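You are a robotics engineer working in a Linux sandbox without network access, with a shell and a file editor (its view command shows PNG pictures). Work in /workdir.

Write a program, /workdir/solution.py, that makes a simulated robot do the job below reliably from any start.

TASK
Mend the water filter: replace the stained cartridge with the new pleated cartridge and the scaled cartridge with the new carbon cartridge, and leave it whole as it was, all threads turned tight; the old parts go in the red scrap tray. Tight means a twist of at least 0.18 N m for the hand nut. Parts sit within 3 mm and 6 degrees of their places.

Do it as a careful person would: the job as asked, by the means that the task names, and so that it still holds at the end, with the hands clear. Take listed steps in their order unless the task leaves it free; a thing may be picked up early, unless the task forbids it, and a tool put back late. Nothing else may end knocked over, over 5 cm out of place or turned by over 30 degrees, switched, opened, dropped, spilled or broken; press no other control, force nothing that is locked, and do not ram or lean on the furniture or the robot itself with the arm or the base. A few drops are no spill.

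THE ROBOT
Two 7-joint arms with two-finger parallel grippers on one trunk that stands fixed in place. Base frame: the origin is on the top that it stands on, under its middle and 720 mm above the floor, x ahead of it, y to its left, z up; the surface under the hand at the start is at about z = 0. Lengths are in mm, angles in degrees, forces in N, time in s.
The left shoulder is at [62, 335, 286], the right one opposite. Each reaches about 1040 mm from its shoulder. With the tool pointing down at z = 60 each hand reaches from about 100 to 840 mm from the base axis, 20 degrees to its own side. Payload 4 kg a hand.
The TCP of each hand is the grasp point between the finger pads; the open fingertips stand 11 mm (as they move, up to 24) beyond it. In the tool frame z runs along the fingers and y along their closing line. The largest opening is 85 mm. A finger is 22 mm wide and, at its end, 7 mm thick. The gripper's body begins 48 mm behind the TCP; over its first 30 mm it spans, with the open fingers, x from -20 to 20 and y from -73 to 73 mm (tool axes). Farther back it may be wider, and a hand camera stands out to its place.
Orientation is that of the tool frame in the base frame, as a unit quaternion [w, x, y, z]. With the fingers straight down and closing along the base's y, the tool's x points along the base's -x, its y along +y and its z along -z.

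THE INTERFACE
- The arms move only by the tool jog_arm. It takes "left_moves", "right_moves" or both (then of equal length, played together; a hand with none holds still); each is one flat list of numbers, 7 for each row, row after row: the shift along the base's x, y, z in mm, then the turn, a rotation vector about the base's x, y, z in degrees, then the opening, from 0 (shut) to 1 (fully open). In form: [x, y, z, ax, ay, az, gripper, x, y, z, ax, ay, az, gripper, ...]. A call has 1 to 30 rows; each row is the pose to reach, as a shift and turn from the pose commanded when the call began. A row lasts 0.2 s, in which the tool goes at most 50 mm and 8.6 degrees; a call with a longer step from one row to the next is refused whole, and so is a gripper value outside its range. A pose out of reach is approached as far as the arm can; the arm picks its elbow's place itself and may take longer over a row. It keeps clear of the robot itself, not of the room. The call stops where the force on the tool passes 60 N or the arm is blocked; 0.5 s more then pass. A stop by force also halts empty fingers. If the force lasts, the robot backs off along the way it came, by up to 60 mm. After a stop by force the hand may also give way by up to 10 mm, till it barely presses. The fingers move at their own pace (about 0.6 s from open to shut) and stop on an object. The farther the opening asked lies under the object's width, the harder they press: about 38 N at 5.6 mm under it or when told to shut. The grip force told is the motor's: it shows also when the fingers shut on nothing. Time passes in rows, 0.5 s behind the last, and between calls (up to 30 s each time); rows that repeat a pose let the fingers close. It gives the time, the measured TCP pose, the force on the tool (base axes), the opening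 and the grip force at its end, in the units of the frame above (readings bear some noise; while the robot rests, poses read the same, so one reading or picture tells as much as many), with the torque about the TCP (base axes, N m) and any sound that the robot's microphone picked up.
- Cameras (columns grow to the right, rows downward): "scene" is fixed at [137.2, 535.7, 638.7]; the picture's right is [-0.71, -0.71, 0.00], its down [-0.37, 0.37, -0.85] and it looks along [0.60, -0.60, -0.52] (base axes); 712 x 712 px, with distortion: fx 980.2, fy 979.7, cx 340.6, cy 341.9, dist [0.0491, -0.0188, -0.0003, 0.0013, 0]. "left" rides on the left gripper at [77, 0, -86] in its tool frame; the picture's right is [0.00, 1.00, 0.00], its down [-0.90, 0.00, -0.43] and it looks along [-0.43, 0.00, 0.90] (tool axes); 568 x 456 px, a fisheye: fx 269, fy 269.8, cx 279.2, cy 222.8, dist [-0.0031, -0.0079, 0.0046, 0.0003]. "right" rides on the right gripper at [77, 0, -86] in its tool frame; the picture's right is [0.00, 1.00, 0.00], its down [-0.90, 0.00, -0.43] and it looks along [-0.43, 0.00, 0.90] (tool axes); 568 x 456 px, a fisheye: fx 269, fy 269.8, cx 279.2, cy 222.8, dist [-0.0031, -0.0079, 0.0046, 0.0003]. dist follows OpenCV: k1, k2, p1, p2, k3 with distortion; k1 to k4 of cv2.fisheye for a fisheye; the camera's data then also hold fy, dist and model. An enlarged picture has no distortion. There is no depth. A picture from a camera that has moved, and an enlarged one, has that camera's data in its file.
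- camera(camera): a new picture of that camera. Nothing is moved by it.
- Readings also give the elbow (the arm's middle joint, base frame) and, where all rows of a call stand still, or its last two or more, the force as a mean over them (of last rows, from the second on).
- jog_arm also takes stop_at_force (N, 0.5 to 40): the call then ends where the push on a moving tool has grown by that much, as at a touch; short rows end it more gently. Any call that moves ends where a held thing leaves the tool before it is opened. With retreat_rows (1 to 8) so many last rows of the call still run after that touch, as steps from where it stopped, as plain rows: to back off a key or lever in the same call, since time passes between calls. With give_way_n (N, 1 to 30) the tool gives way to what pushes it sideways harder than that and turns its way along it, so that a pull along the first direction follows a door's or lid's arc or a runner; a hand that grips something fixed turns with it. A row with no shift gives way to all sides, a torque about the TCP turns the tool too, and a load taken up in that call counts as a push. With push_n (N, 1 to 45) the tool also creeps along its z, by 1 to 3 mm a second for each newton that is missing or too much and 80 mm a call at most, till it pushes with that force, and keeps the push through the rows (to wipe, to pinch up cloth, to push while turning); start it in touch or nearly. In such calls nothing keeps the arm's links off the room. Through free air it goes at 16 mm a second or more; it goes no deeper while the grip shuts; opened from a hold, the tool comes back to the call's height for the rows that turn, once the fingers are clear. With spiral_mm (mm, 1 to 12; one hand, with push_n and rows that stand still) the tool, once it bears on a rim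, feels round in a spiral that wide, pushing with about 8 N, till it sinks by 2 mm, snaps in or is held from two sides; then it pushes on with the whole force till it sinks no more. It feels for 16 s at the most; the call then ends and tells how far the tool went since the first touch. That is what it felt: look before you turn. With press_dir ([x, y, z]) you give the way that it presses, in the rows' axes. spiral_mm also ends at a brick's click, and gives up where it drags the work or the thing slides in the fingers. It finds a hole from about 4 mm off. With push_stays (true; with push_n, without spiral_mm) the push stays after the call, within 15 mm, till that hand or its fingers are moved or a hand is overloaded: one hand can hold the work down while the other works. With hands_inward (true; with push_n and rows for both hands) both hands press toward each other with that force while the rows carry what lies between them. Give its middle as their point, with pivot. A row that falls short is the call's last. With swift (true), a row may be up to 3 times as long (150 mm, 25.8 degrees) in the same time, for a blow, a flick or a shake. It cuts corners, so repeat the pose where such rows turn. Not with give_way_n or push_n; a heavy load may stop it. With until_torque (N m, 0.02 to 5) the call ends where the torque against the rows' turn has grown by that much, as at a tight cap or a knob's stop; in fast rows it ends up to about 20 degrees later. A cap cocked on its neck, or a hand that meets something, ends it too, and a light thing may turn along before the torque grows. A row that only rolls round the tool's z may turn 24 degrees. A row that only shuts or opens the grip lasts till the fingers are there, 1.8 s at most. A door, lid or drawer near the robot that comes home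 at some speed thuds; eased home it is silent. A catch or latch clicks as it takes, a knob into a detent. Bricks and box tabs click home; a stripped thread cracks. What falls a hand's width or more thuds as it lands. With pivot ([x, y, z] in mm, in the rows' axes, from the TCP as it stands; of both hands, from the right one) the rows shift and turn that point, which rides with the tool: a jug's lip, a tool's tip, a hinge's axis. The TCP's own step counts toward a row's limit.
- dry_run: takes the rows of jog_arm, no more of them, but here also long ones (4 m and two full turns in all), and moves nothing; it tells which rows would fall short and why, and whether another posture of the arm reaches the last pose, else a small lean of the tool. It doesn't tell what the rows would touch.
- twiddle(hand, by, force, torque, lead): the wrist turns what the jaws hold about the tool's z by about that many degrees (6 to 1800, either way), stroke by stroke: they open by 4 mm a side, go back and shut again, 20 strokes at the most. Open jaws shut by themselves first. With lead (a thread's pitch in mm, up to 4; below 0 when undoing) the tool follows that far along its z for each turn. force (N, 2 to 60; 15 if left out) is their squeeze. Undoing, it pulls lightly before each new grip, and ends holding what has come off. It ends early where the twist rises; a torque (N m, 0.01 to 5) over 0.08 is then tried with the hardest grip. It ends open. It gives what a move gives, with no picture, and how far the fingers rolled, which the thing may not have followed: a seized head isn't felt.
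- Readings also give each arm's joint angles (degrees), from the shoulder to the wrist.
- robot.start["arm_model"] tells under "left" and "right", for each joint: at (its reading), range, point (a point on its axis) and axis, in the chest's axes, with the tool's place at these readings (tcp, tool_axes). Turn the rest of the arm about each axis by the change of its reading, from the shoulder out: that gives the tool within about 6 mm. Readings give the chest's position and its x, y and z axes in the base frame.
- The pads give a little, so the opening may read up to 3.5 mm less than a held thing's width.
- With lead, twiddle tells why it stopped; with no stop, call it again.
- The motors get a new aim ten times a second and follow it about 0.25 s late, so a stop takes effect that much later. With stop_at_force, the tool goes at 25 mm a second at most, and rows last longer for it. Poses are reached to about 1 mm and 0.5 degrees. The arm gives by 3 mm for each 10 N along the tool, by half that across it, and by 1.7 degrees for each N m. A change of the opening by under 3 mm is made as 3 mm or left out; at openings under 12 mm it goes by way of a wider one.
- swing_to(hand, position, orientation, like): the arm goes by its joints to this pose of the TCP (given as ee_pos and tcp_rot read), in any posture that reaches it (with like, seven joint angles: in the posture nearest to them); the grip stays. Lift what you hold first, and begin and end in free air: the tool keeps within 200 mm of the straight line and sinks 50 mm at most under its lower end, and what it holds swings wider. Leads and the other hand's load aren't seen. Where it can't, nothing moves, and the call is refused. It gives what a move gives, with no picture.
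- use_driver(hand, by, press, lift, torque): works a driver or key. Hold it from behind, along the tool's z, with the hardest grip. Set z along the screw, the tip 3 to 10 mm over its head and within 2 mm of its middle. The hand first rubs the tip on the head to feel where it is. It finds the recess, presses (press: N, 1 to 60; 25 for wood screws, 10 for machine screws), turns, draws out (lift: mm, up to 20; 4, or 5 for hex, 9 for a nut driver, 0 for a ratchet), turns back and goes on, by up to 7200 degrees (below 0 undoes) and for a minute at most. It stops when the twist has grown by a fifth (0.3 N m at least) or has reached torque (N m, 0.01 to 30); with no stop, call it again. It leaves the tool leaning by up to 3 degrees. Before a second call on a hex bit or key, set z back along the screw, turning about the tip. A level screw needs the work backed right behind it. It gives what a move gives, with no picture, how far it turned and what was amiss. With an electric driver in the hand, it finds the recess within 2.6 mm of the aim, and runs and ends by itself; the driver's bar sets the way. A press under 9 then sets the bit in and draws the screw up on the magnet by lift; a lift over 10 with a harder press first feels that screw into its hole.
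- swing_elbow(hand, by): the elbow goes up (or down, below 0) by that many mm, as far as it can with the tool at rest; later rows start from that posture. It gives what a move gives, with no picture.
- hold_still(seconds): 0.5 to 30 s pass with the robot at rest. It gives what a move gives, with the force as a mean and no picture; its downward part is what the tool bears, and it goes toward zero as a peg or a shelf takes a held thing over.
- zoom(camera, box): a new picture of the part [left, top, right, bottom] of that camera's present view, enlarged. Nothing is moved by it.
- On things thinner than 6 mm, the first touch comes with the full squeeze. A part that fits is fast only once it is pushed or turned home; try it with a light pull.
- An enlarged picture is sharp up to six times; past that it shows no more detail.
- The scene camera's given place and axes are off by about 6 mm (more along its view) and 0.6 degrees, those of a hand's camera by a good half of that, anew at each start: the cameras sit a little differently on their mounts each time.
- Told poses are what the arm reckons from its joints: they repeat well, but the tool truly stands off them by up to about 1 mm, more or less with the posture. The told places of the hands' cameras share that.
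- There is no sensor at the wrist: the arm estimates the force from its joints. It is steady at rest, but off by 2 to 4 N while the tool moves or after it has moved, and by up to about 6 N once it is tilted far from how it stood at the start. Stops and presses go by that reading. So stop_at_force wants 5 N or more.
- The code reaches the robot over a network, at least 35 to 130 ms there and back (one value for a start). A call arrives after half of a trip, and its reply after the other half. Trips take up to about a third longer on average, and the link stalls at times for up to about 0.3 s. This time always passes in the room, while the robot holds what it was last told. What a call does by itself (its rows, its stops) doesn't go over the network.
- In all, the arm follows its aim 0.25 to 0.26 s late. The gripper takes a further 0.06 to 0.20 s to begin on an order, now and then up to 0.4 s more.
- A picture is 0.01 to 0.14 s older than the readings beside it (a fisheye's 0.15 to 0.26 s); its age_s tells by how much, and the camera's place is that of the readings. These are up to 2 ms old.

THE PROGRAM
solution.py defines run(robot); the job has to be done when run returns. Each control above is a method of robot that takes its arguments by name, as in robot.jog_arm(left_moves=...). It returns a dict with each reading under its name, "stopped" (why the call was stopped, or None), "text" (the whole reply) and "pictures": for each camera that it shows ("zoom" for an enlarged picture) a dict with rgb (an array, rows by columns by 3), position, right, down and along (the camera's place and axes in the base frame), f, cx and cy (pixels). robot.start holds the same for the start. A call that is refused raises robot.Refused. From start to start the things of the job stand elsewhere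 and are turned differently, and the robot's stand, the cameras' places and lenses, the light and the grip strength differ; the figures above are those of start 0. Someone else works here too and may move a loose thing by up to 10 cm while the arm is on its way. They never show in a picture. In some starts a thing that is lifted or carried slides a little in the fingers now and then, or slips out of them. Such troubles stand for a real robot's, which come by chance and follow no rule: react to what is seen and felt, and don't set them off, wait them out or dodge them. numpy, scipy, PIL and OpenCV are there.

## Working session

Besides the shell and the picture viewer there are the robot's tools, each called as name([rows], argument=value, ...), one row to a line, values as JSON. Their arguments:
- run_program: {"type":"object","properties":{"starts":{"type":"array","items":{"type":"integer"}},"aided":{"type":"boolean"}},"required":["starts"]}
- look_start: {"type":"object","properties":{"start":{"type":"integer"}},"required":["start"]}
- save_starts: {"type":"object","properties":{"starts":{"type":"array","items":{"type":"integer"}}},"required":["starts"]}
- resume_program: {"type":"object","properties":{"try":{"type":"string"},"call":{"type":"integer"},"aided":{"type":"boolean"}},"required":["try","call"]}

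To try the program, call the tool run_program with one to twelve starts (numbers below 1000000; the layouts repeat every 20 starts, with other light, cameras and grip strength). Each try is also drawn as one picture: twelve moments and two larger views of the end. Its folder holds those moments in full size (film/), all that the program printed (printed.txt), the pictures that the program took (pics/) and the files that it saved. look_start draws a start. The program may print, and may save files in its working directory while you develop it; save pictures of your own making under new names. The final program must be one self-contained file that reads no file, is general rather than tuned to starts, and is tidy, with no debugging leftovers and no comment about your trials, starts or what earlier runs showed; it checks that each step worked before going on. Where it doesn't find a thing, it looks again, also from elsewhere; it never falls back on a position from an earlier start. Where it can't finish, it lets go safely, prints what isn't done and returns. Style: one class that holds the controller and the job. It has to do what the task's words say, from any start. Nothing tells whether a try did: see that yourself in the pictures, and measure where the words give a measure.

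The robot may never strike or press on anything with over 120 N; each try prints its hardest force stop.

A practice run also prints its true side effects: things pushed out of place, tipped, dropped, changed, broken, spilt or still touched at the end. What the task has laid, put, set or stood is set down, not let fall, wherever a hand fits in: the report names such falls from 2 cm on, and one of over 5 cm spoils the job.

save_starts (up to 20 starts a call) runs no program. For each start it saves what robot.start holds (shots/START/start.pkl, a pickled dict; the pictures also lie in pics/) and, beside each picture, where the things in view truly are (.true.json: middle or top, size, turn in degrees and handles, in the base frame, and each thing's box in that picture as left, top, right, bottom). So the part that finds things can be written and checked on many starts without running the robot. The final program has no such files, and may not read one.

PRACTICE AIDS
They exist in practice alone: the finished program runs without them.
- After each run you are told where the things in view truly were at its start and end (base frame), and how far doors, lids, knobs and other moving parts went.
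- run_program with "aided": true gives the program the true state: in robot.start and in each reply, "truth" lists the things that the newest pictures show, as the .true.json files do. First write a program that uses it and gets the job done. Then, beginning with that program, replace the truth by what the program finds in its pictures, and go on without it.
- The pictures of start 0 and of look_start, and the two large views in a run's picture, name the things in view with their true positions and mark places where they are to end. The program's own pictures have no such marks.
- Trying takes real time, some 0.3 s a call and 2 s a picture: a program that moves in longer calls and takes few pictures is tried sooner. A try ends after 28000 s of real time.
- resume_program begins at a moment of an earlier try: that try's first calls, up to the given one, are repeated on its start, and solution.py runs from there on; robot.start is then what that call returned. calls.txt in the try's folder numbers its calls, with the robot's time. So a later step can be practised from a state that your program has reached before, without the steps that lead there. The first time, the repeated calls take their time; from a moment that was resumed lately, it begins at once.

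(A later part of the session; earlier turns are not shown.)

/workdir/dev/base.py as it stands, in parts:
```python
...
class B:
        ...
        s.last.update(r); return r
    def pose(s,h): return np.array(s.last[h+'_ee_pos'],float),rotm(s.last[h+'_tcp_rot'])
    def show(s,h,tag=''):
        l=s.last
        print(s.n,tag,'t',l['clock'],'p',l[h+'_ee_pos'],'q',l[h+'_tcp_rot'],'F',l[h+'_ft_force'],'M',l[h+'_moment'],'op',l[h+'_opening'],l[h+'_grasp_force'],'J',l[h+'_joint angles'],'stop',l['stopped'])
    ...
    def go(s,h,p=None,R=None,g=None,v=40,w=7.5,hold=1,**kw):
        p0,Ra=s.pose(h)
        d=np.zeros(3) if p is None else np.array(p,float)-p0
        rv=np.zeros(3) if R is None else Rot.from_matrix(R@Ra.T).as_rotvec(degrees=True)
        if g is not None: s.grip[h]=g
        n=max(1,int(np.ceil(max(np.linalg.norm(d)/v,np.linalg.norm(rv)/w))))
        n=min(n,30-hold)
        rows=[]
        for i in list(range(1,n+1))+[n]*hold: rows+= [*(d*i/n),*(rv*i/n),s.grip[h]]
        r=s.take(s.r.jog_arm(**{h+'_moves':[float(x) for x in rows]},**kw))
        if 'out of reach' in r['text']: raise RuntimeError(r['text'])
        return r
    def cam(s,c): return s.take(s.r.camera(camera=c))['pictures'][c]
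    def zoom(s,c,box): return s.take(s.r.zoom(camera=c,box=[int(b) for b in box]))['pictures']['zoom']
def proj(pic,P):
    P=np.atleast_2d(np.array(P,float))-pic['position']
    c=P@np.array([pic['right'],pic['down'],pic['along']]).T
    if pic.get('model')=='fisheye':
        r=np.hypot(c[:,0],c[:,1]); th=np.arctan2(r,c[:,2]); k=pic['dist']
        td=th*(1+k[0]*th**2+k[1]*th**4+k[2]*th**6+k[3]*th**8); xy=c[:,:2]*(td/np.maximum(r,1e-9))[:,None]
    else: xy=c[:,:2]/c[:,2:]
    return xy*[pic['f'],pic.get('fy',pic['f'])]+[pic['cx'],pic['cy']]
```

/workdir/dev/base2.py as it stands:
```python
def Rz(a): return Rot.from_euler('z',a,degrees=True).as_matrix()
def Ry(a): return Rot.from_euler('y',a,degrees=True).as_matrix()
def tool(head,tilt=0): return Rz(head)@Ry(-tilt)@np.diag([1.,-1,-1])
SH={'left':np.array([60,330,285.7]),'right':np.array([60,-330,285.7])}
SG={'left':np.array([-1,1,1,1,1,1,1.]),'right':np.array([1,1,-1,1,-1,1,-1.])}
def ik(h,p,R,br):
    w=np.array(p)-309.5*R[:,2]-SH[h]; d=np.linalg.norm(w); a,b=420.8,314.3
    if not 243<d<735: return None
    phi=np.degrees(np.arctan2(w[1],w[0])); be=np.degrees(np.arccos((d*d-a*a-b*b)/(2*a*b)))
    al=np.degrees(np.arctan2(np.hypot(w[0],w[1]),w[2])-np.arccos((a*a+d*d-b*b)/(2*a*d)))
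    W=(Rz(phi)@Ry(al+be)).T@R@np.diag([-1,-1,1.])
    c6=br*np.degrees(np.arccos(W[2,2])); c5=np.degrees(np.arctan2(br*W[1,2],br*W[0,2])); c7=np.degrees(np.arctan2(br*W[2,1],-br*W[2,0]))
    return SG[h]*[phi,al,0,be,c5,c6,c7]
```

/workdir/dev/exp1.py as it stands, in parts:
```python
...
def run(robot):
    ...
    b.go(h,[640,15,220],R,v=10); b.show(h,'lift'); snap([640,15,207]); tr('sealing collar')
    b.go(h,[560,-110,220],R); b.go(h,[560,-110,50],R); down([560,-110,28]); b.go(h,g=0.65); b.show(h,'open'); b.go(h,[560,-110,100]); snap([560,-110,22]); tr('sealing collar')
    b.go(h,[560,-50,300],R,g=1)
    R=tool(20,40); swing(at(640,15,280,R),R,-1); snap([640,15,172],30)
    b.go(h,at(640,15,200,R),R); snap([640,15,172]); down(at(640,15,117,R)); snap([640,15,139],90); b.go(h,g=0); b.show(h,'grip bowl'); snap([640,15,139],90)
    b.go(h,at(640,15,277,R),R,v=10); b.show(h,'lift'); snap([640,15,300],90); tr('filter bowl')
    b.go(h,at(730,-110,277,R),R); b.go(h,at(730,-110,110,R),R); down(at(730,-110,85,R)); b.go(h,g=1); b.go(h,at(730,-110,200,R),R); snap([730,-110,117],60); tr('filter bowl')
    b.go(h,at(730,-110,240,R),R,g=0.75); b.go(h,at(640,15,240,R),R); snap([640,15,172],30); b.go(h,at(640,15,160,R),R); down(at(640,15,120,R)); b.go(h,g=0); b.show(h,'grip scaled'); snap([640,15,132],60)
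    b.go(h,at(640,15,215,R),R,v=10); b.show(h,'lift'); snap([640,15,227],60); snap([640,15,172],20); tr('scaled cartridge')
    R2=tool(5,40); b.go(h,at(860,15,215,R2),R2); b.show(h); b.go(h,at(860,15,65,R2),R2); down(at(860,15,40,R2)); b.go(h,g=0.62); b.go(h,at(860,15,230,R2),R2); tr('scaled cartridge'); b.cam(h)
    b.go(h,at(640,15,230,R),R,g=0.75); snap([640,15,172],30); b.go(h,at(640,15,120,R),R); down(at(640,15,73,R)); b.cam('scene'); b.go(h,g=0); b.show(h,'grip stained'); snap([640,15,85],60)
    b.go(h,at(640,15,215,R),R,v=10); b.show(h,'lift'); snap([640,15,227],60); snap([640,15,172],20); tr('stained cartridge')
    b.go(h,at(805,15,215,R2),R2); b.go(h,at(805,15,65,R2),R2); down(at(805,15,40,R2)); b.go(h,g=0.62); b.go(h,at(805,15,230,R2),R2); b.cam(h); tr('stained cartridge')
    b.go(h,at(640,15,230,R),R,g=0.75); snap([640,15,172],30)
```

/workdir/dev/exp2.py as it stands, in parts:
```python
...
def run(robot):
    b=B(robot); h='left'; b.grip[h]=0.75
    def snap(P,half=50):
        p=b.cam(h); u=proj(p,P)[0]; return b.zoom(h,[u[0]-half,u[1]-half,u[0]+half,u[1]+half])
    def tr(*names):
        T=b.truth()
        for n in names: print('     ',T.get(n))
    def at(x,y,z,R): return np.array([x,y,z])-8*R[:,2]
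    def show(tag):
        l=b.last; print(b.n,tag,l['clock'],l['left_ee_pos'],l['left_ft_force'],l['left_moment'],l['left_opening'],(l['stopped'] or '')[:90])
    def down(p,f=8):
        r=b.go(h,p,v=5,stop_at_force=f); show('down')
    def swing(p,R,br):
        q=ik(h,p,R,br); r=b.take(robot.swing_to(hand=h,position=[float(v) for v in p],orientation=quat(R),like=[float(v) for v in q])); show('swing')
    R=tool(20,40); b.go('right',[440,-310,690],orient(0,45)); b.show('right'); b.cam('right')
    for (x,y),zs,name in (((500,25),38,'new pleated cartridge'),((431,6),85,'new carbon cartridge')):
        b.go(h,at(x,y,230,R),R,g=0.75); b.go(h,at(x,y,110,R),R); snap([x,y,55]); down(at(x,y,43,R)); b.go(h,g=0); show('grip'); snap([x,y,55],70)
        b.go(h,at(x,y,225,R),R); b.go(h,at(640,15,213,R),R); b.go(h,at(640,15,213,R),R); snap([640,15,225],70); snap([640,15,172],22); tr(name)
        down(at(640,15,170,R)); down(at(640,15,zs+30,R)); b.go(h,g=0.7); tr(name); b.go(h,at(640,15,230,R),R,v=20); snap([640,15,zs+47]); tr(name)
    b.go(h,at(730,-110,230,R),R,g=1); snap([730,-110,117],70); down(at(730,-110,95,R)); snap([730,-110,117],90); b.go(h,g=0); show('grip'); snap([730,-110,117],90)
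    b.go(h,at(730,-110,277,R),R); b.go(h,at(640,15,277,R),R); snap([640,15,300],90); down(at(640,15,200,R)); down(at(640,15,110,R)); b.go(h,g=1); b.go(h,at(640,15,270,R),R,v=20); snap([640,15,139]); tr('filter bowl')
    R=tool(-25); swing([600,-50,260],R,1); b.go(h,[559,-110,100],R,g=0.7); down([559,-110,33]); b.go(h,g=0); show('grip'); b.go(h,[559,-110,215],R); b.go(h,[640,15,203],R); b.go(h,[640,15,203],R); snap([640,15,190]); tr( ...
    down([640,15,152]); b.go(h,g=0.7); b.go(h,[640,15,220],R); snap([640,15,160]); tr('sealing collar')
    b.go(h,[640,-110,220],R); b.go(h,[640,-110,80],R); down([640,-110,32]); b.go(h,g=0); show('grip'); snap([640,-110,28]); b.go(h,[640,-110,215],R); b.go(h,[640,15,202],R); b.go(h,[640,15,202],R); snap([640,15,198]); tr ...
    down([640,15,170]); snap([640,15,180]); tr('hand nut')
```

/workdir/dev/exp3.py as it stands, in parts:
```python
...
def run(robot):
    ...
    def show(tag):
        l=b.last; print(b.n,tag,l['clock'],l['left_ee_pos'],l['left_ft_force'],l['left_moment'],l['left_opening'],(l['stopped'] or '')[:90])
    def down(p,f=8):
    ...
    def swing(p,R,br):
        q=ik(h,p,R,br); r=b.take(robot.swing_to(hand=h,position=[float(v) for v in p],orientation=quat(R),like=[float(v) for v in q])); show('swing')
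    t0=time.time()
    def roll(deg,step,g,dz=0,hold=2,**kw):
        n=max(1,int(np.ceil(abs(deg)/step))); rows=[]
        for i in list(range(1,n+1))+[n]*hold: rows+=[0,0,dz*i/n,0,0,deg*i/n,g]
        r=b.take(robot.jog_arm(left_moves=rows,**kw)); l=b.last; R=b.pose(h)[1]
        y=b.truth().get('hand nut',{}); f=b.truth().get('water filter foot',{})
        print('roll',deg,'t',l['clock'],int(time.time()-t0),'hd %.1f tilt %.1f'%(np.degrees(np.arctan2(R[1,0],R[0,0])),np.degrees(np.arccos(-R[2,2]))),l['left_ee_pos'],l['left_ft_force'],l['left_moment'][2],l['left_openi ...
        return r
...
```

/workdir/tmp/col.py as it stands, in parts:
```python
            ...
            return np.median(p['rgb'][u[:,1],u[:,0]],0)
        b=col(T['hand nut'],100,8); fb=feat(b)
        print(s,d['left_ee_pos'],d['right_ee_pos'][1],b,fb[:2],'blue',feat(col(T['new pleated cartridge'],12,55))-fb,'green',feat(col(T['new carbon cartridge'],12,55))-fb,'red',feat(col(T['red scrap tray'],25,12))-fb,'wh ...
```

```bash
mkdir -p /workdir/dev && cd /workdir && cat > dev/main.py <<'E'
"""Mends the water filter with the left arm, guided by the camera on that hand.

Lengths are in mm, angles in degrees. The hand is placed by its grip point, which lies
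on the axis of the part between the pads, by its heading (the side the camera is on)
and by its tilt (how far the fingers point that way instead of straight down).
"""
from types import SimpleNamespace as Record

import cv2
import numpy as np
from scipy.optimize import least_squares
from scipy.spatial.transform import Rotation

# The filter and the things round it; heights are over the table.
BOARD_TOP = 8.0
FOOT_RIM = (56.0, 27.0)                      # radius, height
ROD_TIP = 172.0
TIP_RINGS = ((4.0, 170.8), (2.8, ROD_TIP))   # the two edges of the tip's chamfer
THREAD_START = 157.0                         # where the loose nut rests on the rod
PITCH = 1.25
TRAY_HALF, TRAY_FLOOR, TRAY_RIM = np.array([65.0, 50.0]), 12.0, 38.0
TIGHT = 0.30                                 # N m, with a margin over what is asked

# Colours as log(red / green), log(blue / green), log(brightness), less the board's.
BLUE, GREEN, RED = (-0.28, 0.30, 0.15), (-0.34, -0.82, 0.1), (1.14, -0.1, -0.15)
WHITE, BLACK = (0.14, -0.15, 0.65), (0.2, -0.25, -0.5)
OLIVE, SLATE = (0.03, -0.42, 0.3), (0.08, 0.02, 0.3)

# name: radius, height, seat on the filter, grip height, hand's tilt, colour of the top
PARTS = {
    "hand nut": (17.7, 19.5, 150.0, 16.5, 0, BLACK),
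    "sealing collar": (20.0, 15.0, 135.0, 20.0, 0, BLUE),
    "filter bowl": (28.0, 109.0, 30.0, 87.0, 40, None),
    "scaled cartridge": (21.0, 47.0, 85.0, 35.0, 40, OLIVE),
    "stained cartridge": (21.0, 47.0, 38.0, 35.0, 40, SLATE),
    "new pleated cartridge": (21.0, 47.0, 38.0, 35.0, 40, BLUE),
    "new carbon cartridge": (21.0, 47.0, 85.0, 35.0, 40, GREEN),
}

# The arm and the hand.
SHOULDER = np.array([60.0, 330.0, 285.7])
UPPER_ARM, FOREARM, HAND = 420.8, 314.3, 317.5
GRIP_POINT = 8.0                             # beyond the TCP
FULL_OPENING = 85.0
PLAY = 16.0                                  # opening over a part's width
CARRY = ROD_TIP + 16                         # underside of a carried part
SWING = 290.0                                # grip point during swings
TOUCH = 8.0                                  # N
TRIES = 5
SURVEY = ((300, 130, 380), (330, -110, 360), (540, 40, 350))


def unit(angle):
    return np.array([np.cos(np.radians(angle)), np.sin(np.radians(angle))])


def wrap(angle):
    return (angle + 180) % 360 - 180


def frame(head, tilt):
    """Axes of the tool for a heading and a tilt."""
    (ch, sh), (ct, st) = unit(head), unit(tilt)
    return np.array([[ch * ct, sh, ch * st], [sh * ct, -ch, sh * st], [st, 0, -ct]])


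def bearing(point):
    """Direction from the shoulder to a point."""
    return np.degrees(np.arctan2(point[1] - SHOULDER[1], point[0] - SHOULDER[0]))


def circles(centre, radii, height, angles):
    """Points on level circles, by angle and radius."""
    x = centre[0] + np.outer(np.cos(angles), radii)
    y = centre[1] + np.outer(np.sin(angles), radii)
    return np.dstack([x, y, np.full_like(x, height)])


def band(step, inner, outer):
    """Kernel that averages over a ring, and the direction of each of its cells."""
    axis = step * np.arange(-int(outer / step), int(outer / step) + 1)
    x, y = np.meshgrid(axis, axis)
    inside = (np.hypot(x, y) >= inner) & (np.hypot(x, y) <= outer)
    return (inside / inside.sum()).astype(np.float32), np.arctan2(y, x).astype(np.float32)


class FilterJob:
    """LookupError stands for a mishap that calls for another look and another try,
    RuntimeError for one that ends the job."""

    def __init__(self, robot):
        self.robot = robot
        self.now = dict(robot.start)
        self.opening = FULL_OPENING
        self.held = None
        self.camera = robot.start["pictures"]["left"]
        self.mount = self.camera_on_hand(self.camera)
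        self.lens = np.zeros(6)              # the camera's shift and turn on its mount
        self.board_colour = self.outline = self.room = None
        self.rod = self.tray = None
        self.parts = {
            name: Record(name=name, radius=radius, height=height, seat=seat, grip=grip, tilt=tilt,
                         colour=colour, place="board" if name.startswith("new") else "rod",
                         xy=None, base=BOARD_TOP if name.startswith("new") else seat)
            for name, (radius, height, seat, grip, tilt, colour) in PARTS.items()}

    # ------------------------------------------------------------------ moving

    def call(self, control, **arguments):
        reply = getattr(self.robot, control)(**arguments)
        self.now.update(reply)
        return reply

    def pose(self, hand="left"):
        """Grip point and axes of the tool."""
        w, x, y, z = self.now[hand + "_tcp_rot"]
        axes = Rotation.from_quat([x, y, z, w]).as_matrix()
        return self.now[hand + "_ee_pos"] + GRIP_POINT * axes[:, 2], axes

    def stance(self, hand="left"):
        """Grip point, heading (within half a turn of the arm's bearing) and tilt."""
        point, axes = self.pose(hand)
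        head = np.degrees(np.arctan2(axes[0, 1], -axes[1, 1]))
        tilt = np.degrees(np.arctan2(axes[:2, 2] @ unit(head), -axes[2, 2]))
        return point, bearing(point) + wrap(head - bearing(point)), tilt

    def follow(self, path, hand="left", **options):
        """Goes through (point, axes) pairs, one a row. Tells whether it was stopped."""
        for first in range(0, len(path), 22):
            start, start_axes = self.pose(hand)
            rows = []
            for point, axes in path[first:first + 22] + [path[:first + 22][-1]]:
                shift = point - start - GRIP_POINT * (axes[:, 2] - start_axes[:, 2])
                turn = Rotation.from_matrix(axes @ start_axes.T).as_rotvec(degrees=True)
                rows += [*shift, *turn, self.opening / FULL_OPENING]
            reply = self.call("jog_arm", **{hand + "_moves": [float(v) for v in rows]}, **options)
            if self.held and self.now["left_opening"] < 2 * self.held.radius - 6:
                raise LookupError(f"the {self.held.name} has left the fingers")
            if "out of reach" in reply["text"]:
                raise LookupError("the arm fell short")
            if reply["stopped"]:
                return True
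        return False

    def move(self, goal, head=None, tilt=None, step=30.0, hand="left", **options):
        """Goes straight to a pose, at most step mm a row."""
        start, head0, tilt0 = self.stance(hand)
        way = np.asarray(goal, float) - start
        pan = 0 if head is None else head - head0
        lean = 0 if tilt is None else tilt - tilt0
        count = int(max(np.linalg.norm(way) / step, np.hypot(pan, lean) / 7)) + 1
        path = [(start + share * way, frame(head0 + share * pan, tilt0 + share * lean))
                for share in np.arange(1, count + 1) / count]
        stopped = self.follow(path, hand, **options)
        if stopped and not options:
            raise LookupError(self.now["stopped"])
        return stopped

    def settle(self, goal, head, tilt):
        """Goes to a pose and takes out what is left of the error."""
        for _ in range(4):
            self.move(goal, head, tilt)
            if np.linalg.norm((self.pose()[0] - goal) * [1, 1, 0.5]) < 0.3:
                return

    def rise(self, height, step=30.0):
        point = self.pose()[0]
        if point[2] < height:
            self.move([*point[:2], height], step=step)

    def lower(self, xy, height, step=10.0):
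        """Goes down feeling for a touch; a touch counts when it is felt twice at one height."""
        touched = np.inf
        while self.move([*xy, height], step=step, stop_at_force=TOUCH):
            level = self.pose()[0][2]
            if level > touched - 2 or level < height + 6:
                return True
            touched = level
            self.rise(level + 3)
        return False

    def set_fingers(self, opening):
        self.opening = min(opening, FULL_OPENING)
        self.call("jog_arm", left_moves=[0.0] * 6 + [self.opening / FULL_OPENING])

    def swing(self, xy, head, tilt, branch):
        """Goes high over a place by the joints, which also puts the elbow back up."""
        self.rise(SWING)
        point, axes = np.array([*xy, SWING]), frame(head, tilt)
        x, y, z, w = Rotation.from_matrix(axes).as_quat()
        self.call("swing_to", hand="left", position=(point - GRIP_POINT * axes[:, 2]).tolist(),
                  orientation=[float(v) for v in (w, x, y, z)],
                  like=self.joints(point, head, tilt, branch)[0].tolist())

    # ---------------------------------------------------------------- planning

    @staticmethod
    def joints(point, head, tilt, branch):
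        """Joint angles with the elbow up and the wrist bent to one side, and their strain."""
        axes = frame(head, tilt)
        wrist = point - HAND * axes[:, 2]
        reach = wrist - SHOULDER
        span = np.linalg.norm(reach)
        if not 280 < span < 728:
            return np.zeros(7), np.inf
        bend = np.arccos((span ** 2 - UPPER_ARM ** 2 - FOREARM ** 2) / (2 * UPPER_ARM * FOREARM))
        lean = np.arccos(reach[2] / span) - np.arcsin(FOREARM * np.sin(bend) / span)
        rest = frame(bearing(wrist), 180 - np.degrees(lean + bend)).T @ axes
        angles = np.degrees([-np.radians(bearing(wrist)), lean, 0, bend,
                             np.arctan2(-branch * rest[1, 2], -branch * rest[0, 2]),
                             branch * np.arccos(np.clip(rest[2, 2], -1, 1)),
                             np.arctan2(-branch * rest[2, 1], branch * rest[2, 0])])
        if np.any(np.abs(angles[4:]) > [160, 110, 160]) or np.hypot(*wrist[:2]) < 150:
            return angles, np.inf
        strain = (np.sum((angles[4:] / [130, 110, 130]) ** 4) + (15 / (abs(angles[5]) + 1)) ** 2
                  + ((span - 520) / 210) ** 6 + (150 / np.hypot(*wrist[:2])) ** 6)
        return angles, strain

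    def obstacles(self, spared):
        """Upright cylinders (x, y, radius, top) for all that stands about, less one part."""
        found = [(*self.rod, 80, 32)]
        if spared.place != "rod":
            found.append((*self.rod, 29, ROD_TIP))
        found += [(*part.xy, part.radius, part.base + part.height) for part in self.parts.values()
                  if part is not spared and part.place in ("board", "tray")]
        for share in np.linspace(-1, 1, 17):
            for corner in ((share, 1), (share, -1), (1, share), (-1, share)):
                found.append((*self.in_tray(corner * (TRAY_HALF - 2)), 2, TRAY_RIM))
        return np.array(found)

    def in_tray(self, offset):
        return self.tray.xy + offset[0] * unit(self.tray.angle) + offset[1] * unit(self.tray.angle + 90)

    @staticmethod
    def clearance(point, head, tilt, opening, obstacles):
        """Least distance from the hand, taken as a set of balls, to the obstacles."""
        gap = opening / 2
        balls = [(x, side * (gap + 4), z, 5) for x in (-7, 7) for side in (-1, 1) for z in (9, -5, -20)]
        balls += [(0, side * (gap + out), z, size) for side in (-1, 1)
                  for out, z, size in ((12, -35, 14), (17, -55, 18))]
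        balls += [(0, side * 40, -80, 25) for side in (-1, 1)]
        balls += [(0, 0, z, 47) for z in range(-115, -330, -40)]
        balls += [(80, 0, -103, 22), (55, 0, -173, 38), (-50, 0, -133, 32)]
        balls = np.array(balls)
        centres = point + balls[:, :3] @ frame(head, tilt).T
        aside = np.linalg.norm(centres[:, None, :2] - obstacles[:, :2], axis=2) - obstacles[:, 2]
        above = centres[:, 2:] - obstacles[:, 3]
        return np.min(np.hypot(np.maximum(aside, 0), np.maximum(above, 0)) - balls[:, 3:])

    def look_point(self, part, xy, top, head):
        """Grip point at which the camera is over a top, with the fingers clear of it."""
        return np.array([*(xy - (0 if part.tilt else 70) * unit(head)), top + 40])

    def holds(self, part, xy, base, obstacles, extra=0.0):
        """The ways in which the hand can hold a part at a place, each with its cost."""
        found = []
        top = ROD_TIP if xy is self.rod else base + part.height
        opening = 2 * part.radius + PLAY
        for head in bearing(xy) + np.arange(-150, 151, 15):
            point, look = np.array([*xy, base + part.grip]), self.look_point(part, xy, top, head)
            room = min(self.clearance(p, head, part.tilt, opening, obstacles) for p in (point, look))
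            for branch in (1, -1) if room > 2 else ():
                angles = self.joints(point, head, part.tilt, branch)[0]
                strain = max(self.joints(p, head, part.tilt, branch)[1] for p in (
                    point, np.array([*xy, CARRY + part.grip]), np.array([*look[:2], SWING])))
                if np.isfinite(strain):
                    found.append(Record(xy=xy, base=base, head=head, branch=branch, angles=angles,
                                        cost=extra + strain + (7 / room) ** 2))
        return found

    def parking(self, part):
        """Free places on the board, best first, each with its cost."""
        x, y = self.room.x[::5, ::5].ravel(), self.room.y[::5, ::5].ravel()
        spots, free = np.c_[x, y], self.room.free[::5, ::5].ravel()
        cost = np.linalg.norm(spots - self.rod, axis=1) / 300
        for ox, oy, radius, top in self.obstacles(Record(place=None)):
            gap = np.hypot(x - ox, y - oy) - radius
            free = np.minimum(free, gap)
            cost = np.maximum(cost, 3 * (1 - gap / (60 + 0.6 * top)))
        cost += (45 / np.maximum(free, 1)) ** 3
        cost += np.maximum(0, np.linalg.norm(spots - SHOULDER[:2], axis=1) - 580 - 3 * part.tilt) / 40
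        return [(spots[i], cost[i]) for i in np.argsort(cost)[:12] if free[i] > part.radius + 10]

    def tray_spots(self, part):
        """Places in the tray for a cartridge, the roomiest first, each with its cost."""
        others = [p.xy for p in self.parts.values() if p.place == "tray" and p is not part]
        found = []
        for offset in [(x, y) for x in (-28, 28) for y in (-8, 0, 8)]:
            xy = self.in_tray(offset)
            gap = min([np.linalg.norm(xy - other) - 2 * part.radius for other in others] + [20])
            if gap > 3:
                found.append((xy, 3 / gap))
        return found

    def plan(self, part, starts, goal):
        """The cheapest pair of holds between which the part can be carried to its goal."""
        obstacles = self.obstacles(Record(place="rod") if goal == "rod" else Record(place=None))
        if part.place != "hand":
            obstacles = obstacles[np.any(obstacles[:, :2] != part.xy, axis=1) | (part.place == "rod")]
        if goal == "rod":
            ends = self.holds(part, self.rod, part.seat, obstacles)
        else:
            spots, level = ((self.tray_spots(part), TRAY_FLOOR) if goal == "tray"
                            else (self.parking(part), BOARD_TOP))
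            ends = [hold for xy, cost in spots for hold in self.holds(part, xy, level, obstacles, cost)]
        pairs = [(a.cost + b.cost + np.abs(a.angles - b.angles).max() / 150, a, b)
                 for a in starts for b in ends if a.branch == b.branch]
        for _, a, b in sorted(pairs, key=lambda pair: pair[0]):
            way = [self.joints(np.array([*(a.xy + share * (b.xy - a.xy)), CARRY + part.grip]),
                               a.head + share * (b.head - a.head), part.tilt, a.branch)
                   for share in np.linspace(0, 1, 9)]
            if max(strain for _, strain in way[2:]) < 6 and np.abs(
                    np.diff([angles for angles, _ in way], axis=0)).max() < 45:
                return a, b
        raise RuntimeError(f"no clear way to bring the {part.name} to the {goal}")

    # ------------------------------------------------------------------ seeing

    def camera_on_hand(self, picture):
        point, axes = self.pose()
        return Record(position=(picture["position"] - point) @ axes,
                      axes=np.array([picture[k] for k in ("right", "down", "along")]) @ axes)

    def project(self, picture, points, lens=None):
        """Pixels at which points of the base frame show, and the slopes of their rays."""
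        lens = self.lens if lens is None else lens
        axes = np.array([picture[k] for k in ("right", "down", "along")])
        local = (np.asarray(points, float) - picture["position"]) @ axes.T - lens[:3]
        local = local @ Rotation.from_rotvec(lens[3:], degrees=True).as_matrix()
        slope = local[..., :2] / np.maximum(local[..., 2:], 1e-3)
        bent = slope
        if picture.get("model") == "fisheye":
            size = np.maximum(np.linalg.norm(slope, axis=-1, keepdims=True), 1e-9)
            angle = np.arctan(size)
            bent = slope / size * angle * np.polyval([*picture["dist"][::-1], 1], angle ** 2)
        return bent * [picture["f"], picture.get("fy", picture["f"])] + [picture["cx"], picture["cy"]], slope

    def shoot(self, points=None):
        """A picture of the whole view or, enlarged, of the given points."""
        if points is None:
            picture = dict(self.call("camera", camera="left")["pictures"]["left"])
        else:
            point, axes = self.pose()
            right, down, along = self.mount.axes @ axes.T
            view = dict(self.camera, position=point + axes @ self.mount.position,
                        right=right, down=down, along=along)
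            pixels = self.project(view, np.reshape(points, (-1, 3)))[0]
            size = np.array(self.camera["rgb"].shape[1::-1])
            half = np.clip(np.ptp(pixels, axis=0).max() / 2, 40, size[1] / 2 - 1)
            middle = np.clip((pixels.min(axis=0) + pixels.max(axis=0)) / 2, half, size - half - 1)
            box = [int(v) for v in (*(middle - half), *(middle + half))]
            picture = dict(self.call("zoom", camera="left", box=box)["pictures"]["zoom"])
        red, green, blue = np.moveaxis(np.log(picture["rgb"].astype(np.float32) + 6), 2, 0)
        picture["tones"] = np.dstack([red - green, blue - green, (red + green + blue) / 3])
        return picture

    def sample(self, picture, points, blur=0.0):
        """Colours at a grid of points, and which of the points the picture shows."""
        pixels, slope = self.project(picture, points)
        tones = cv2.GaussianBlur(picture["tones"], (0, 0), blur) if blur > 0.4 else picture["tones"]
        shown = np.all((pixels > 1) & (pixels < np.array(tones.shape[1::-1]) - 2), axis=-1)
        if picture.get("model") == "fisheye":
            shown &= (np.linalg.norm(slope, axis=-1) < 1.5) & (slope[..., 1] < 0.12)
        pixels = np.clip(pixels, -5, 5000).astype(np.float32)
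        return cv2.remap(tones, pixels, None, cv2.INTER_LINEAR, borderMode=cv2.BORDER_REPLICATE), shown

    def flatten(self, picture, centre, height, half, step):
        """What the picture shows on a level plane, as a map."""
        axis = step * np.arange(-int(half / step), int(half / step) + 1)
        x, y = np.meshgrid(centre[0] + axis, centre[1] + axis)
        shrink = step * picture["f"] / max(picture["position"][2] - height, 20)
        tones, shown = self.sample(picture, np.dstack([x, y, np.full_like(x, height)]), 0.5 * shrink)
        return Record(x=x, y=y, step=step, tones=tones, shown=shown)

    def likeness(self, tones, colour):
        """How much each cell looks like a colour, from 0 to 1."""
        colour = np.array(colour)
        spread = 0.09 + 0.22 * np.hypot(*colour[:2])
        apart = (tones - self.board_colour - colour) / [spread, spread, 0.7]
        return np.exp(-0.5 * np.sum(apart ** 2, axis=-1)).astype(np.float32)

    @staticmethod
    def ring_score(plan, radii):
        """For each cell, the share of the circles round it that runs along an edge."""
        smooth = cv2.GaussianBlur(plan.tones, (0, 0), 1.0)
        dy, dx = np.gradient(smooth, axis=(0, 1))
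        xx, yy, xy = (np.sum(a * b, axis=2) * plan.shown for a, b in ((dx, dx), (dy, dy), (dx, dy)))
        energy = xx + yy + 4 * np.median((xx + yy)[plan.shown]) + 1e-9
        score = 0
        for radius in radii:
            kernel, angle = band(plan.step, radius - plan.step, radius + plan.step)
            score += cv2.filter2D(((xx - yy) / energy).astype(np.float32), -1, kernel * np.cos(2 * angle))
            score += cv2.filter2D((2 * xy / energy).astype(np.float32), -1, kernel * np.sin(2 * angle))
        return score / len(radii)

    def disc_score(self, plan, radius, colour):
        """For each cell, how well a disc of a colour round it stands out."""
        alike = self.likeness(plan.tones, colour) * plan.shown
        inside = cv2.filter2D(alike, -1, band(plan.step, 0.55 * radius, 0.9 * radius)[0])
        return inside - cv2.filter2D(alike, -1, band(plan.step, 1.1 * radius, 1.45 * radius)[0])

    def trace(self, picture, centre, rings, lobes=0):
        """Fits concentric level circles (radius, height) to the edges near them."""
        angles = np.linspace(0, 2 * np.pi, 120, endpoint=False)
        shape = [np.ones_like(angles)] + [f(lobes * angles) for f in (np.cos, np.sin) if lobes]
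        design = np.hstack([np.tile(np.c_[np.cos(angles), np.sin(angles)], (len(rings), 1)),
                            np.kron(np.eye(len(rings)), np.transpose(shape))])
        width = 0.35 + 0.06 * rings[0][0] + 0.2 * lobes
        offsets = np.linspace(-width, width, 41)
        centre = np.array(centre, float)
        for _ in range(2):
            edges = []
            for radius, height in rings:
                tones, shown = self.sample(picture, circles(centre, radius + offsets, height, angles), 1.0)
                change = np.linalg.norm(np.gradient(cv2.blur(tones, (3, 3)), axis=1), axis=2)
                best = np.argmax(change * np.exp(-0.7 * (offsets / width) ** 2), axis=1)
                edges.append(np.where(shown.all(axis=1), offsets[best], 10 * width))
            edges, fit = np.concatenate(edges), np.zeros(design.shape[1])
            for scale in width * np.array([1.5, 1.0, 0.7, 0.5, 0.35, 0.25, 0.25]):
                weight = np.maximum(0, 1 - ((edges - design @ fit) / scale) ** 2)
                fit = np.linalg.lstsq(design * weight[:, None], edges * weight, rcond=None)[0]
            centre += fit[:2]
        return Record(xy=centre, radius=rings[0][0] + fit[2], support=np.mean(weight > 0.3))

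    def measure(self, picture, guess, reach, rings, colour=None, lobes=0):
        """Finds concentric circles within reach of a guess; None where they do not show."""
        radius, height = rings[0]
        step = max(radius / (12 if lobes else 36), 0.7 * (picture["position"][2] - height) / picture["f"])
        plan = self.flatten(picture, guess, height, reach + 1.5 * radius, step)
        if not plan.shown.any():
            return None
        score = self.ring_score(plan, [ring[0] for ring in rings])
        if colour:
            score = (score + self.disc_score(plan, radius, colour)) / 2
        score[np.hypot(plan.x - guess[0], plan.y - guess[1]) > reach] = -1
        best = np.unravel_index(np.argmax(score), score.shape)
        found = self.trace(picture, (plan.x[best], plan.y[best]), rings, lobes)
        found.score = score[best]
        return found if found.score > 0.25 and found.support > 0.35 else None

    def sight(self, guess, reach, rings, colour=None, lobes=0):
        """Takes an enlarged picture round a guess and measures the circles there."""
        radius, height = rings[0]
        picture = self.shoot(circles(guess, [reach + 1.2 * radius], height, np.arange(8) * np.pi / 4))
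        return self.measure(picture, guess, reach, rings, colour, lobes)

    def sight_part(self, part, reach):
        return self.sight(part.xy, reach, [(part.radius - 0.7 * (part.colour is BLACK),
                                            part.base + part.height - 0.7)],
                          part.colour, 8 * (part.colour is BLACK))

    def sight_rod(self, reach=12):
        """Measures where the rod stands: first by the rim of the foot, then by its own tip."""
        around = np.arange(8) * np.pi / 4
        picture = self.shoot([circles(self.rod, [FOOT_RIM[0] + reach], FOOT_RIM[1], around),
                              circles(self.rod, [4 + reach], ROD_TIP, around)])
        rim = self.measure(picture, self.rod, reach, [FOOT_RIM])
        tip = rim and self.measure(picture, rim.xy, 3.5, TIP_RINGS)
        if not tip:
            raise LookupError("the rod is not where it was")
        self.rod = tip.xy
        return picture, rim, tip

    def search(self, pictures, radius, height, colour, spared=None):
        """The best match for a round top anywhere on or near the board."""
        best = Record(score=0.3, xy=None)
        middle, half = self.outline.mean(axis=0), np.ptp(self.outline, axis=0).max() / 2 + 120
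        for picture in pictures:
            plan = self.flatten(picture, middle, height, half, 2.0)
            score = (self.ring_score(plan, [radius]) + self.disc_score(plan, radius, colour)) / 2
            for part in self.parts.values():
                if part is not spared and part.place in ("board", "tray") and part.xy is not None:
                    score[np.hypot(plan.x - part.xy[0], plan.y - part.xy[1]) < 30] = 0
            cell = np.unravel_index(np.argmax(score), score.shape)
            if score[cell] > best.score:
                best = Record(score=score[cell], xy=np.array([plan.x[cell], plan.y[cell]]))
        return best.xy

    def find_tray(self, picture):
        """The tray's middle and long axis from its red outline, or None."""
        middle, half = self.outline.mean(axis=0), np.ptp(self.outline, axis=0).max() / 2 + 120
        plan = self.flatten(picture, middle, TRAY_RIM, half, 1.5)
        red = (plan.tones[..., 0] - self.board_colour[0] > 0.55) & plan.shown
        red &= plan.tones[..., 0] - plan.tones[..., 1] - self.board_colour[0] + self.board_colour[1] > 0.55
        count, labels, stats, _ = cv2.connectedComponentsWithStats(red.astype(np.uint8))
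        if count < 2:
            return None
        blob = labels == 1 + np.argmax(stats[1:, cv2.CC_STAT_AREA])
        centre, size, angle = cv2.minAreaRect(np.c_[plan.x[blob], plan.y[blob]].astype(np.float32))
        if size[0] < size[1]:
            size, angle = size[::-1], angle + 90
        excess = np.array(size) / 2 - TRAY_HALF
        if np.any(excess < -4) or np.any(excess > 12):
            return None
        axes = np.array([unit(angle), unit(angle + 90)])
        away = axes @ (centre - np.array(picture["position"][:2]))
        shift = np.sign(away) * excess * (np.abs(away) > TRAY_HALF)      # the near wall shows too
        return Record(xy=centre + shift @ axes, angle=angle, distance=np.linalg.norm(away))

    def map_board(self, pictures):
        """Learns the board's colour, its outline and where it is bare."""
        plans = [self.flatten(picture, (520, 0), BOARD_TOP, 520, 3.0) for picture in pictures]
        tones = np.vstack([plan.tones[plan.shown] for plan in plans])
        blueness = tones[:, 1] - tones[:, 0] - 0.5 * tones[:, 2]
        self.board_colour = np.median(tones[blueness > np.percentile(blueness, 80)], axis=0)
        bare = np.any([(np.linalg.norm((plan.tones - self.board_colour) / [1, 1, 5], axis=2) < 0.13)
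                       & plan.shown for plan in plans], axis=0)
        bare = cv2.morphologyEx(bare.astype(np.uint8), cv2.MORPH_CLOSE, np.ones((3, 3)))
        bare = cv2.morphologyEx(bare, cv2.MORPH_OPEN, np.ones((7, 7)))
        _, labels, stats, _ = cv2.connectedComponentsWithStats(bare)
        bare = labels == 1 + np.argmax(stats[1:, cv2.CC_STAT_AREA])
        x, y = plans[0].x, plans[0].y
        self.outline = cv2.boxPoints(cv2.minAreaRect(np.c_[x[bare], y[bare]].astype(np.float32)))
        self.room = Record(x=x, y=y, free=3.0 * cv2.distanceTransform(bare.astype(np.uint8), cv2.DIST_L2, 5))

    def survey(self):
        """Pictures of the table from several high places."""
        pictures = []
        for point in SURVEY:
            if pictures:
                self.move(point, bearing(point), 0)
            else:
                self.swing(point[:2], bearing(point), 0, 1)
                self.move(point)
            pictures.append(self.shoot())
        return pictures

    def calibrate(self):
        """Works out how the camera sits on the hand from views of the rod from all round."""
        sightings = []
        for turn, back, height in ((0, 70, 260), (-100, 70, 215), (100, 70, 215), (0, 70, 215), (0, 0, 215)):
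            head = bearing(self.rod) + turn
            self.move([*(self.rod - back * unit(head)), height], head, 0)
            picture, rim, tip = self.sight_rod()
            for found, level, doubt in ((tip, ROD_TIP, 0.2), (rim, FOOT_RIM[1], 0.4 if back else 2.0)):
                scale = (picture["position"][2] - level) / picture["f"] / doubt
                sightings.append((picture, level, self.project(picture, [*found.xy, level])[0], scale))

        def misfit(values):
            seen = [(self.project(picture, [*values[6:], level], values[:6])[0] - pixel) * scale
                    for picture, level, pixel, scale in sightings]
            return np.concatenate([*seen, values[:3] / 2.5, values[3:6] / 0.4])

        fit = least_squares(misfit, [*self.lens, *self.rod], loss="soft_l1")
        self.lens, self.rod = fit.x[:6], fit.x[6:]

    # ----------------------------------------------------------------- the job

    def take_stock(self):
        """Puts the idle arm out of the way and finds the board and all that is on it."""
        self.move([440, -310, 690], tilt=-45, hand="right")
        pictures = self.survey()
        self.map_board(pictures)
        self.rod = self.search(pictures, *FOOT_RIM, WHITE)
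        trays = [tray for tray in map(self.find_tray, pictures) if tray]
        self.tray = min(trays, key=lambda tray: tray.distance, default=None)
        for part in self.parts.values():
            if part.place == "board":
                part.xy = self.search(pictures, part.radius, part.base + part.height, part.colour, part)
        if self.rod is None or self.tray is None:
            raise RuntimeError("the filter or the tray was not found")

    def refind(self, part):
        """Looks for a loose part from high over the place where it was."""
        self.rise(SWING)
        found = self.sight_part(part, 125)
        if not found:
            raise LookupError(f"the {part.name} is not to be seen")
        part.xy = found.xy

    def pick(self, part, goal):
        on_rod = part.place == "rod"
        if on_rod:
            part.xy = self.rod
        top = ROD_TIP if on_rod else part.base + part.height
        hold, _ = self.plan(part, self.holds(part, part.xy, part.base, self.obstacles(part)), goal)
        look = self.look_point(part, part.xy, top, hold.head)
        self.set_fingers(2 * part.radius + PLAY)
        self.swing(look[:2], hold.head, part.tilt, hold.branch)
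        if self.lower(look[:2], look[2]):
            raise LookupError("the hand met something")
        if on_rod:
            self.sight_rod()
            part.xy = self.rod
        else:
            found = self.sight_part(part, 15)
            if not found:
                self.refind(part)
                raise LookupError(f"the {part.name} has been moved")
            part.xy = found.xy
        level = part.base + part.grip
        self.settle([*part.xy, top + 25], hold.head, part.tilt)
        if self.lower(part.xy, level):
            raise LookupError("the fingers met something")
        self.settle([*part.xy, level], hold.head, part.tilt)
        if part.name == "hand nut" and on_rod:
            self.unscrew(part, hold.head)
        self.set_fingers(0)
        if abs(self.now["left_opening"] - 2 * part.radius) > 3:
            self.set_fingers(2 * part.radius + PLAY)
            raise LookupError(f"the fingers did not close on the {part.name}")
        self.held, part.place = part, "hand"
        self.in_hand(part)
        self.rise(CARRY + part.grip, step=12 if on_rod else 25)
        self.in_hand(part)

    def in_hand(self, part):
        point = self.pose()[0]
        part.xy, part.base = point[:2], point[2] - part.grip
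        return self.sight_part(part, 8)

    def put(self, part, goal):
        point, head, _ = self.stance()
        branch = np.sign(self.now["left_joint angles"][5])
        start = Record(xy=point[:2], head=head, branch=branch, cost=0,
                       angles=self.joints(point, head, part.tilt, branch)[0])
        _, hold = self.plan(part, [start], goal)
        level = hold.base + part.grip
        if goal == "rod":
            self.thread_on(part, hold.head)
        else:
            self.move([*hold.xy, CARRY + part.grip], hold.head, part.tilt, step=25)
            self.shoot()
            self.lower(hold.xy, level + 8)
            self.in_hand(part)
            self.lower(hold.xy, level - 6, step=2)
        self.in_hand(part)
        part.xy, part.base = self.pose()[0][:2], hold.base
        self.held, part.place = None, goal
        if part.name == "hand nut" and goal == "rod":
            self.screw_on(part, hold.head)
        self.set_fingers(2 * part.radius + (PLAY if goal != "tray" else 10))
        top = ROD_TIP if goal == "rod" else part.base + part.height
        self.rise(top + 40, step=15)
        self.move(self.look_point(part, part.xy, top, hold.head), hold.head, part.tilt)
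        if goal == "rod":
            self.sight_rod()
        else:
            found = self.sight_part(part, 15)
            if found:
                part.xy = found.xy

    def thread_on(self, part, head):
        """Brings the held part over the rod and slides it down to its seat."""
        over = ROD_TIP + part.grip
        aside = 72 if part.tilt == 0 or part.height > 50 else 48
        self.move([*(self.rod - aside * unit(head)), over + 12], head, part.tilt, step=25)
        self.sight_rod()
        held = self.in_hand(part)
        offset = held.xy - self.pose()[0][:2] if held else np.zeros(2)
        xy = self.rod - offset
        self.settle([*xy, over + 5], head, part.tilt)
        self.in_hand(part)
        seat = THREAD_START if part.name == "hand nut" else part.seat
        if self.lower(xy, over - 8, step=1.5):
            raise RuntimeError(f"the {part.name} does not go on the rod")
        if seat + 8 < ROD_TIP - 8:
            self.lower(xy, seat + part.grip + 8)
        self.lower(xy, seat + part.grip - 6, step=2)

    def turn(self, angle, push):
        """Turns the gripped nut slowly, anticlockwise from above, while pressing it down."""
        count = int(abs(angle) / 4) + 1
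        rows = [v for i in [*range(1, count + 1), count, count] for v in (0, 0, 0, 0, 0, angle * i / count, 0)]
        self.call("jog_arm", left_moves=[float(v) for v in rows], push_n=push)

    def unscrew(self, nut, head):
        level = self.pose()[0][2]
        self.set_fingers(0)
        self.turn(50, 15)
        for _ in range(6):
            self.set_fingers(2 * nut.radius + PLAY)
            self.settle([*self.rod, level], head, 0)
            reply = self.call("twiddle", hand="left", by=-900, force=15, lead=-PITCH)
            if "come off" in reply["text"]:
                return
            level = min(level + 2.5 * PITCH, THREAD_START + nut.grip)
        raise RuntimeError("the hand nut does not come off")

    def screw_on(self, nut, head):
        level = THREAD_START + nut.grip
        for _ in range(5):
            reply = self.call("twiddle", hand="left", by=900, force=15, lead=PITCH, torque=0.15)
            level = max(level - 2.5 * PITCH, nut.seat + nut.grip)
            self.opening = 2 * nut.radius + PLAY
            self.settle([*self.rod, level], head, 0)
            if reply["stopped"]:
                break
        for _ in range(10):
            self.set_fingers(0)
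            self.turn(-15, 18)
            strained = self.call("hold_still", seconds=0.5)["left_moment"][2]
            self.set_fingers(2 * nut.radius + PLAY)
            twist = strained - self.call("hold_still", seconds=0.5)["left_moment"][2]
            print(f"twist {twist:.2f}")
            self.settle([*self.rod, nut.seat + nut.grip], self.stance()[1], 0)
            if twist > TIGHT:
                return
        raise RuntimeError("the hand nut does not get tight")

    def bring(self, name, goal):
        """Takes a part from wherever it is to the board, the tray or the rod."""
        part = self.parts[name]
        for _ in range(TRIES):
            try:
                if self.held is not part:
                    self.pick(part, goal)
                return self.put(part, goal)
            except LookupError as mishap:
                print(f"{name}: {mishap}")
                self.recover(part)
        raise RuntimeError(f"the {name} could not be brought to the {goal}")

    def recover(self, part):
        if self.held:
            raise RuntimeError("lost")

    def run(self):
        steps = [("hand nut", "board"), ("sealing collar", "board"), ("filter bowl", "board"),
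                 ("scaled cartridge", "tray"), ("stained cartridge", "tray"),
                 ("new pleated cartridge", "rod"), ("new carbon cartridge", "rod"),
                 ("filter bowl", "rod"), ("sealing collar", "rod"), ("hand nut", "rod")]
        self.take_stock()
        self.calibrate()
        for name, goal in steps:
            self.bring(name, goal)
        self.rise(SWING)


def run(robot):
    FilterJob(robot).run()
E
cat > tmp/t_ik.py <<'E'
import sys; sys.path.insert(0,'dev')
import numpy as np
import main
exec(open('dev/base.py').read()); exec(open('dev/base2.py').read())
for P,h,t,b in (((640,15,167),-25,0,1),((640,15,167),60,0,1),((640,15,117),20,40,-1),((640,15,117),-80,40,1),((285,40,117),20,40,-1)):
    R=tool(h,t); print(np.abs(R-main.frame(h,t)).max(), ik('left',np.array(P)-8*R[:,2],R,b), main.FilterJob.joints(np.array(P,float),h,t,b))
E
python3 tmp/t_ik.py
```

```text
1.1102230246251565e-16 [28.51 55.79  0.   41.11  0.   83.1  -3.51] (array([28.51, 55.79,  0.  , 41.11, -0.  , 83.1 , -3.51]), np.float64(0.6322691766993653))
1.1102230246251565e-16 [ 28.51  55.79   0.    41.11   0.    83.1  -88.51] (array([ 28.51,  55.79,   0.  ,  41.11,  -0.  ,  83.1 , -88.51]), np.float64(0.8471150051127219))
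1.1102230246251565e-16 [  44.75   47.74    0.     83.82 -123.95  -44.49   74.96] (array([  44.75,   47.74,    0.  ,   83.82, -123.95,  -44.49,   74.96]), np.float64(1.0737617410040885))
1.1102230246251565e-16 [ 11.83  48.75   0.    81.47 -54.18  47.38 105.57] (array([ 11.83,  48.75,   0.  ,  81.47, -54.18,  47.38, 105.57]), np.float64(0.5959008483831448))
1.1102230246251565e-16 [  84.72   32.02    0.    121.89 -127.88  -51.97   32.69] (array([  84.72,   32.02,    0.  ,  121.89, -127.88,  -51.97,   32.69]), inf)
```

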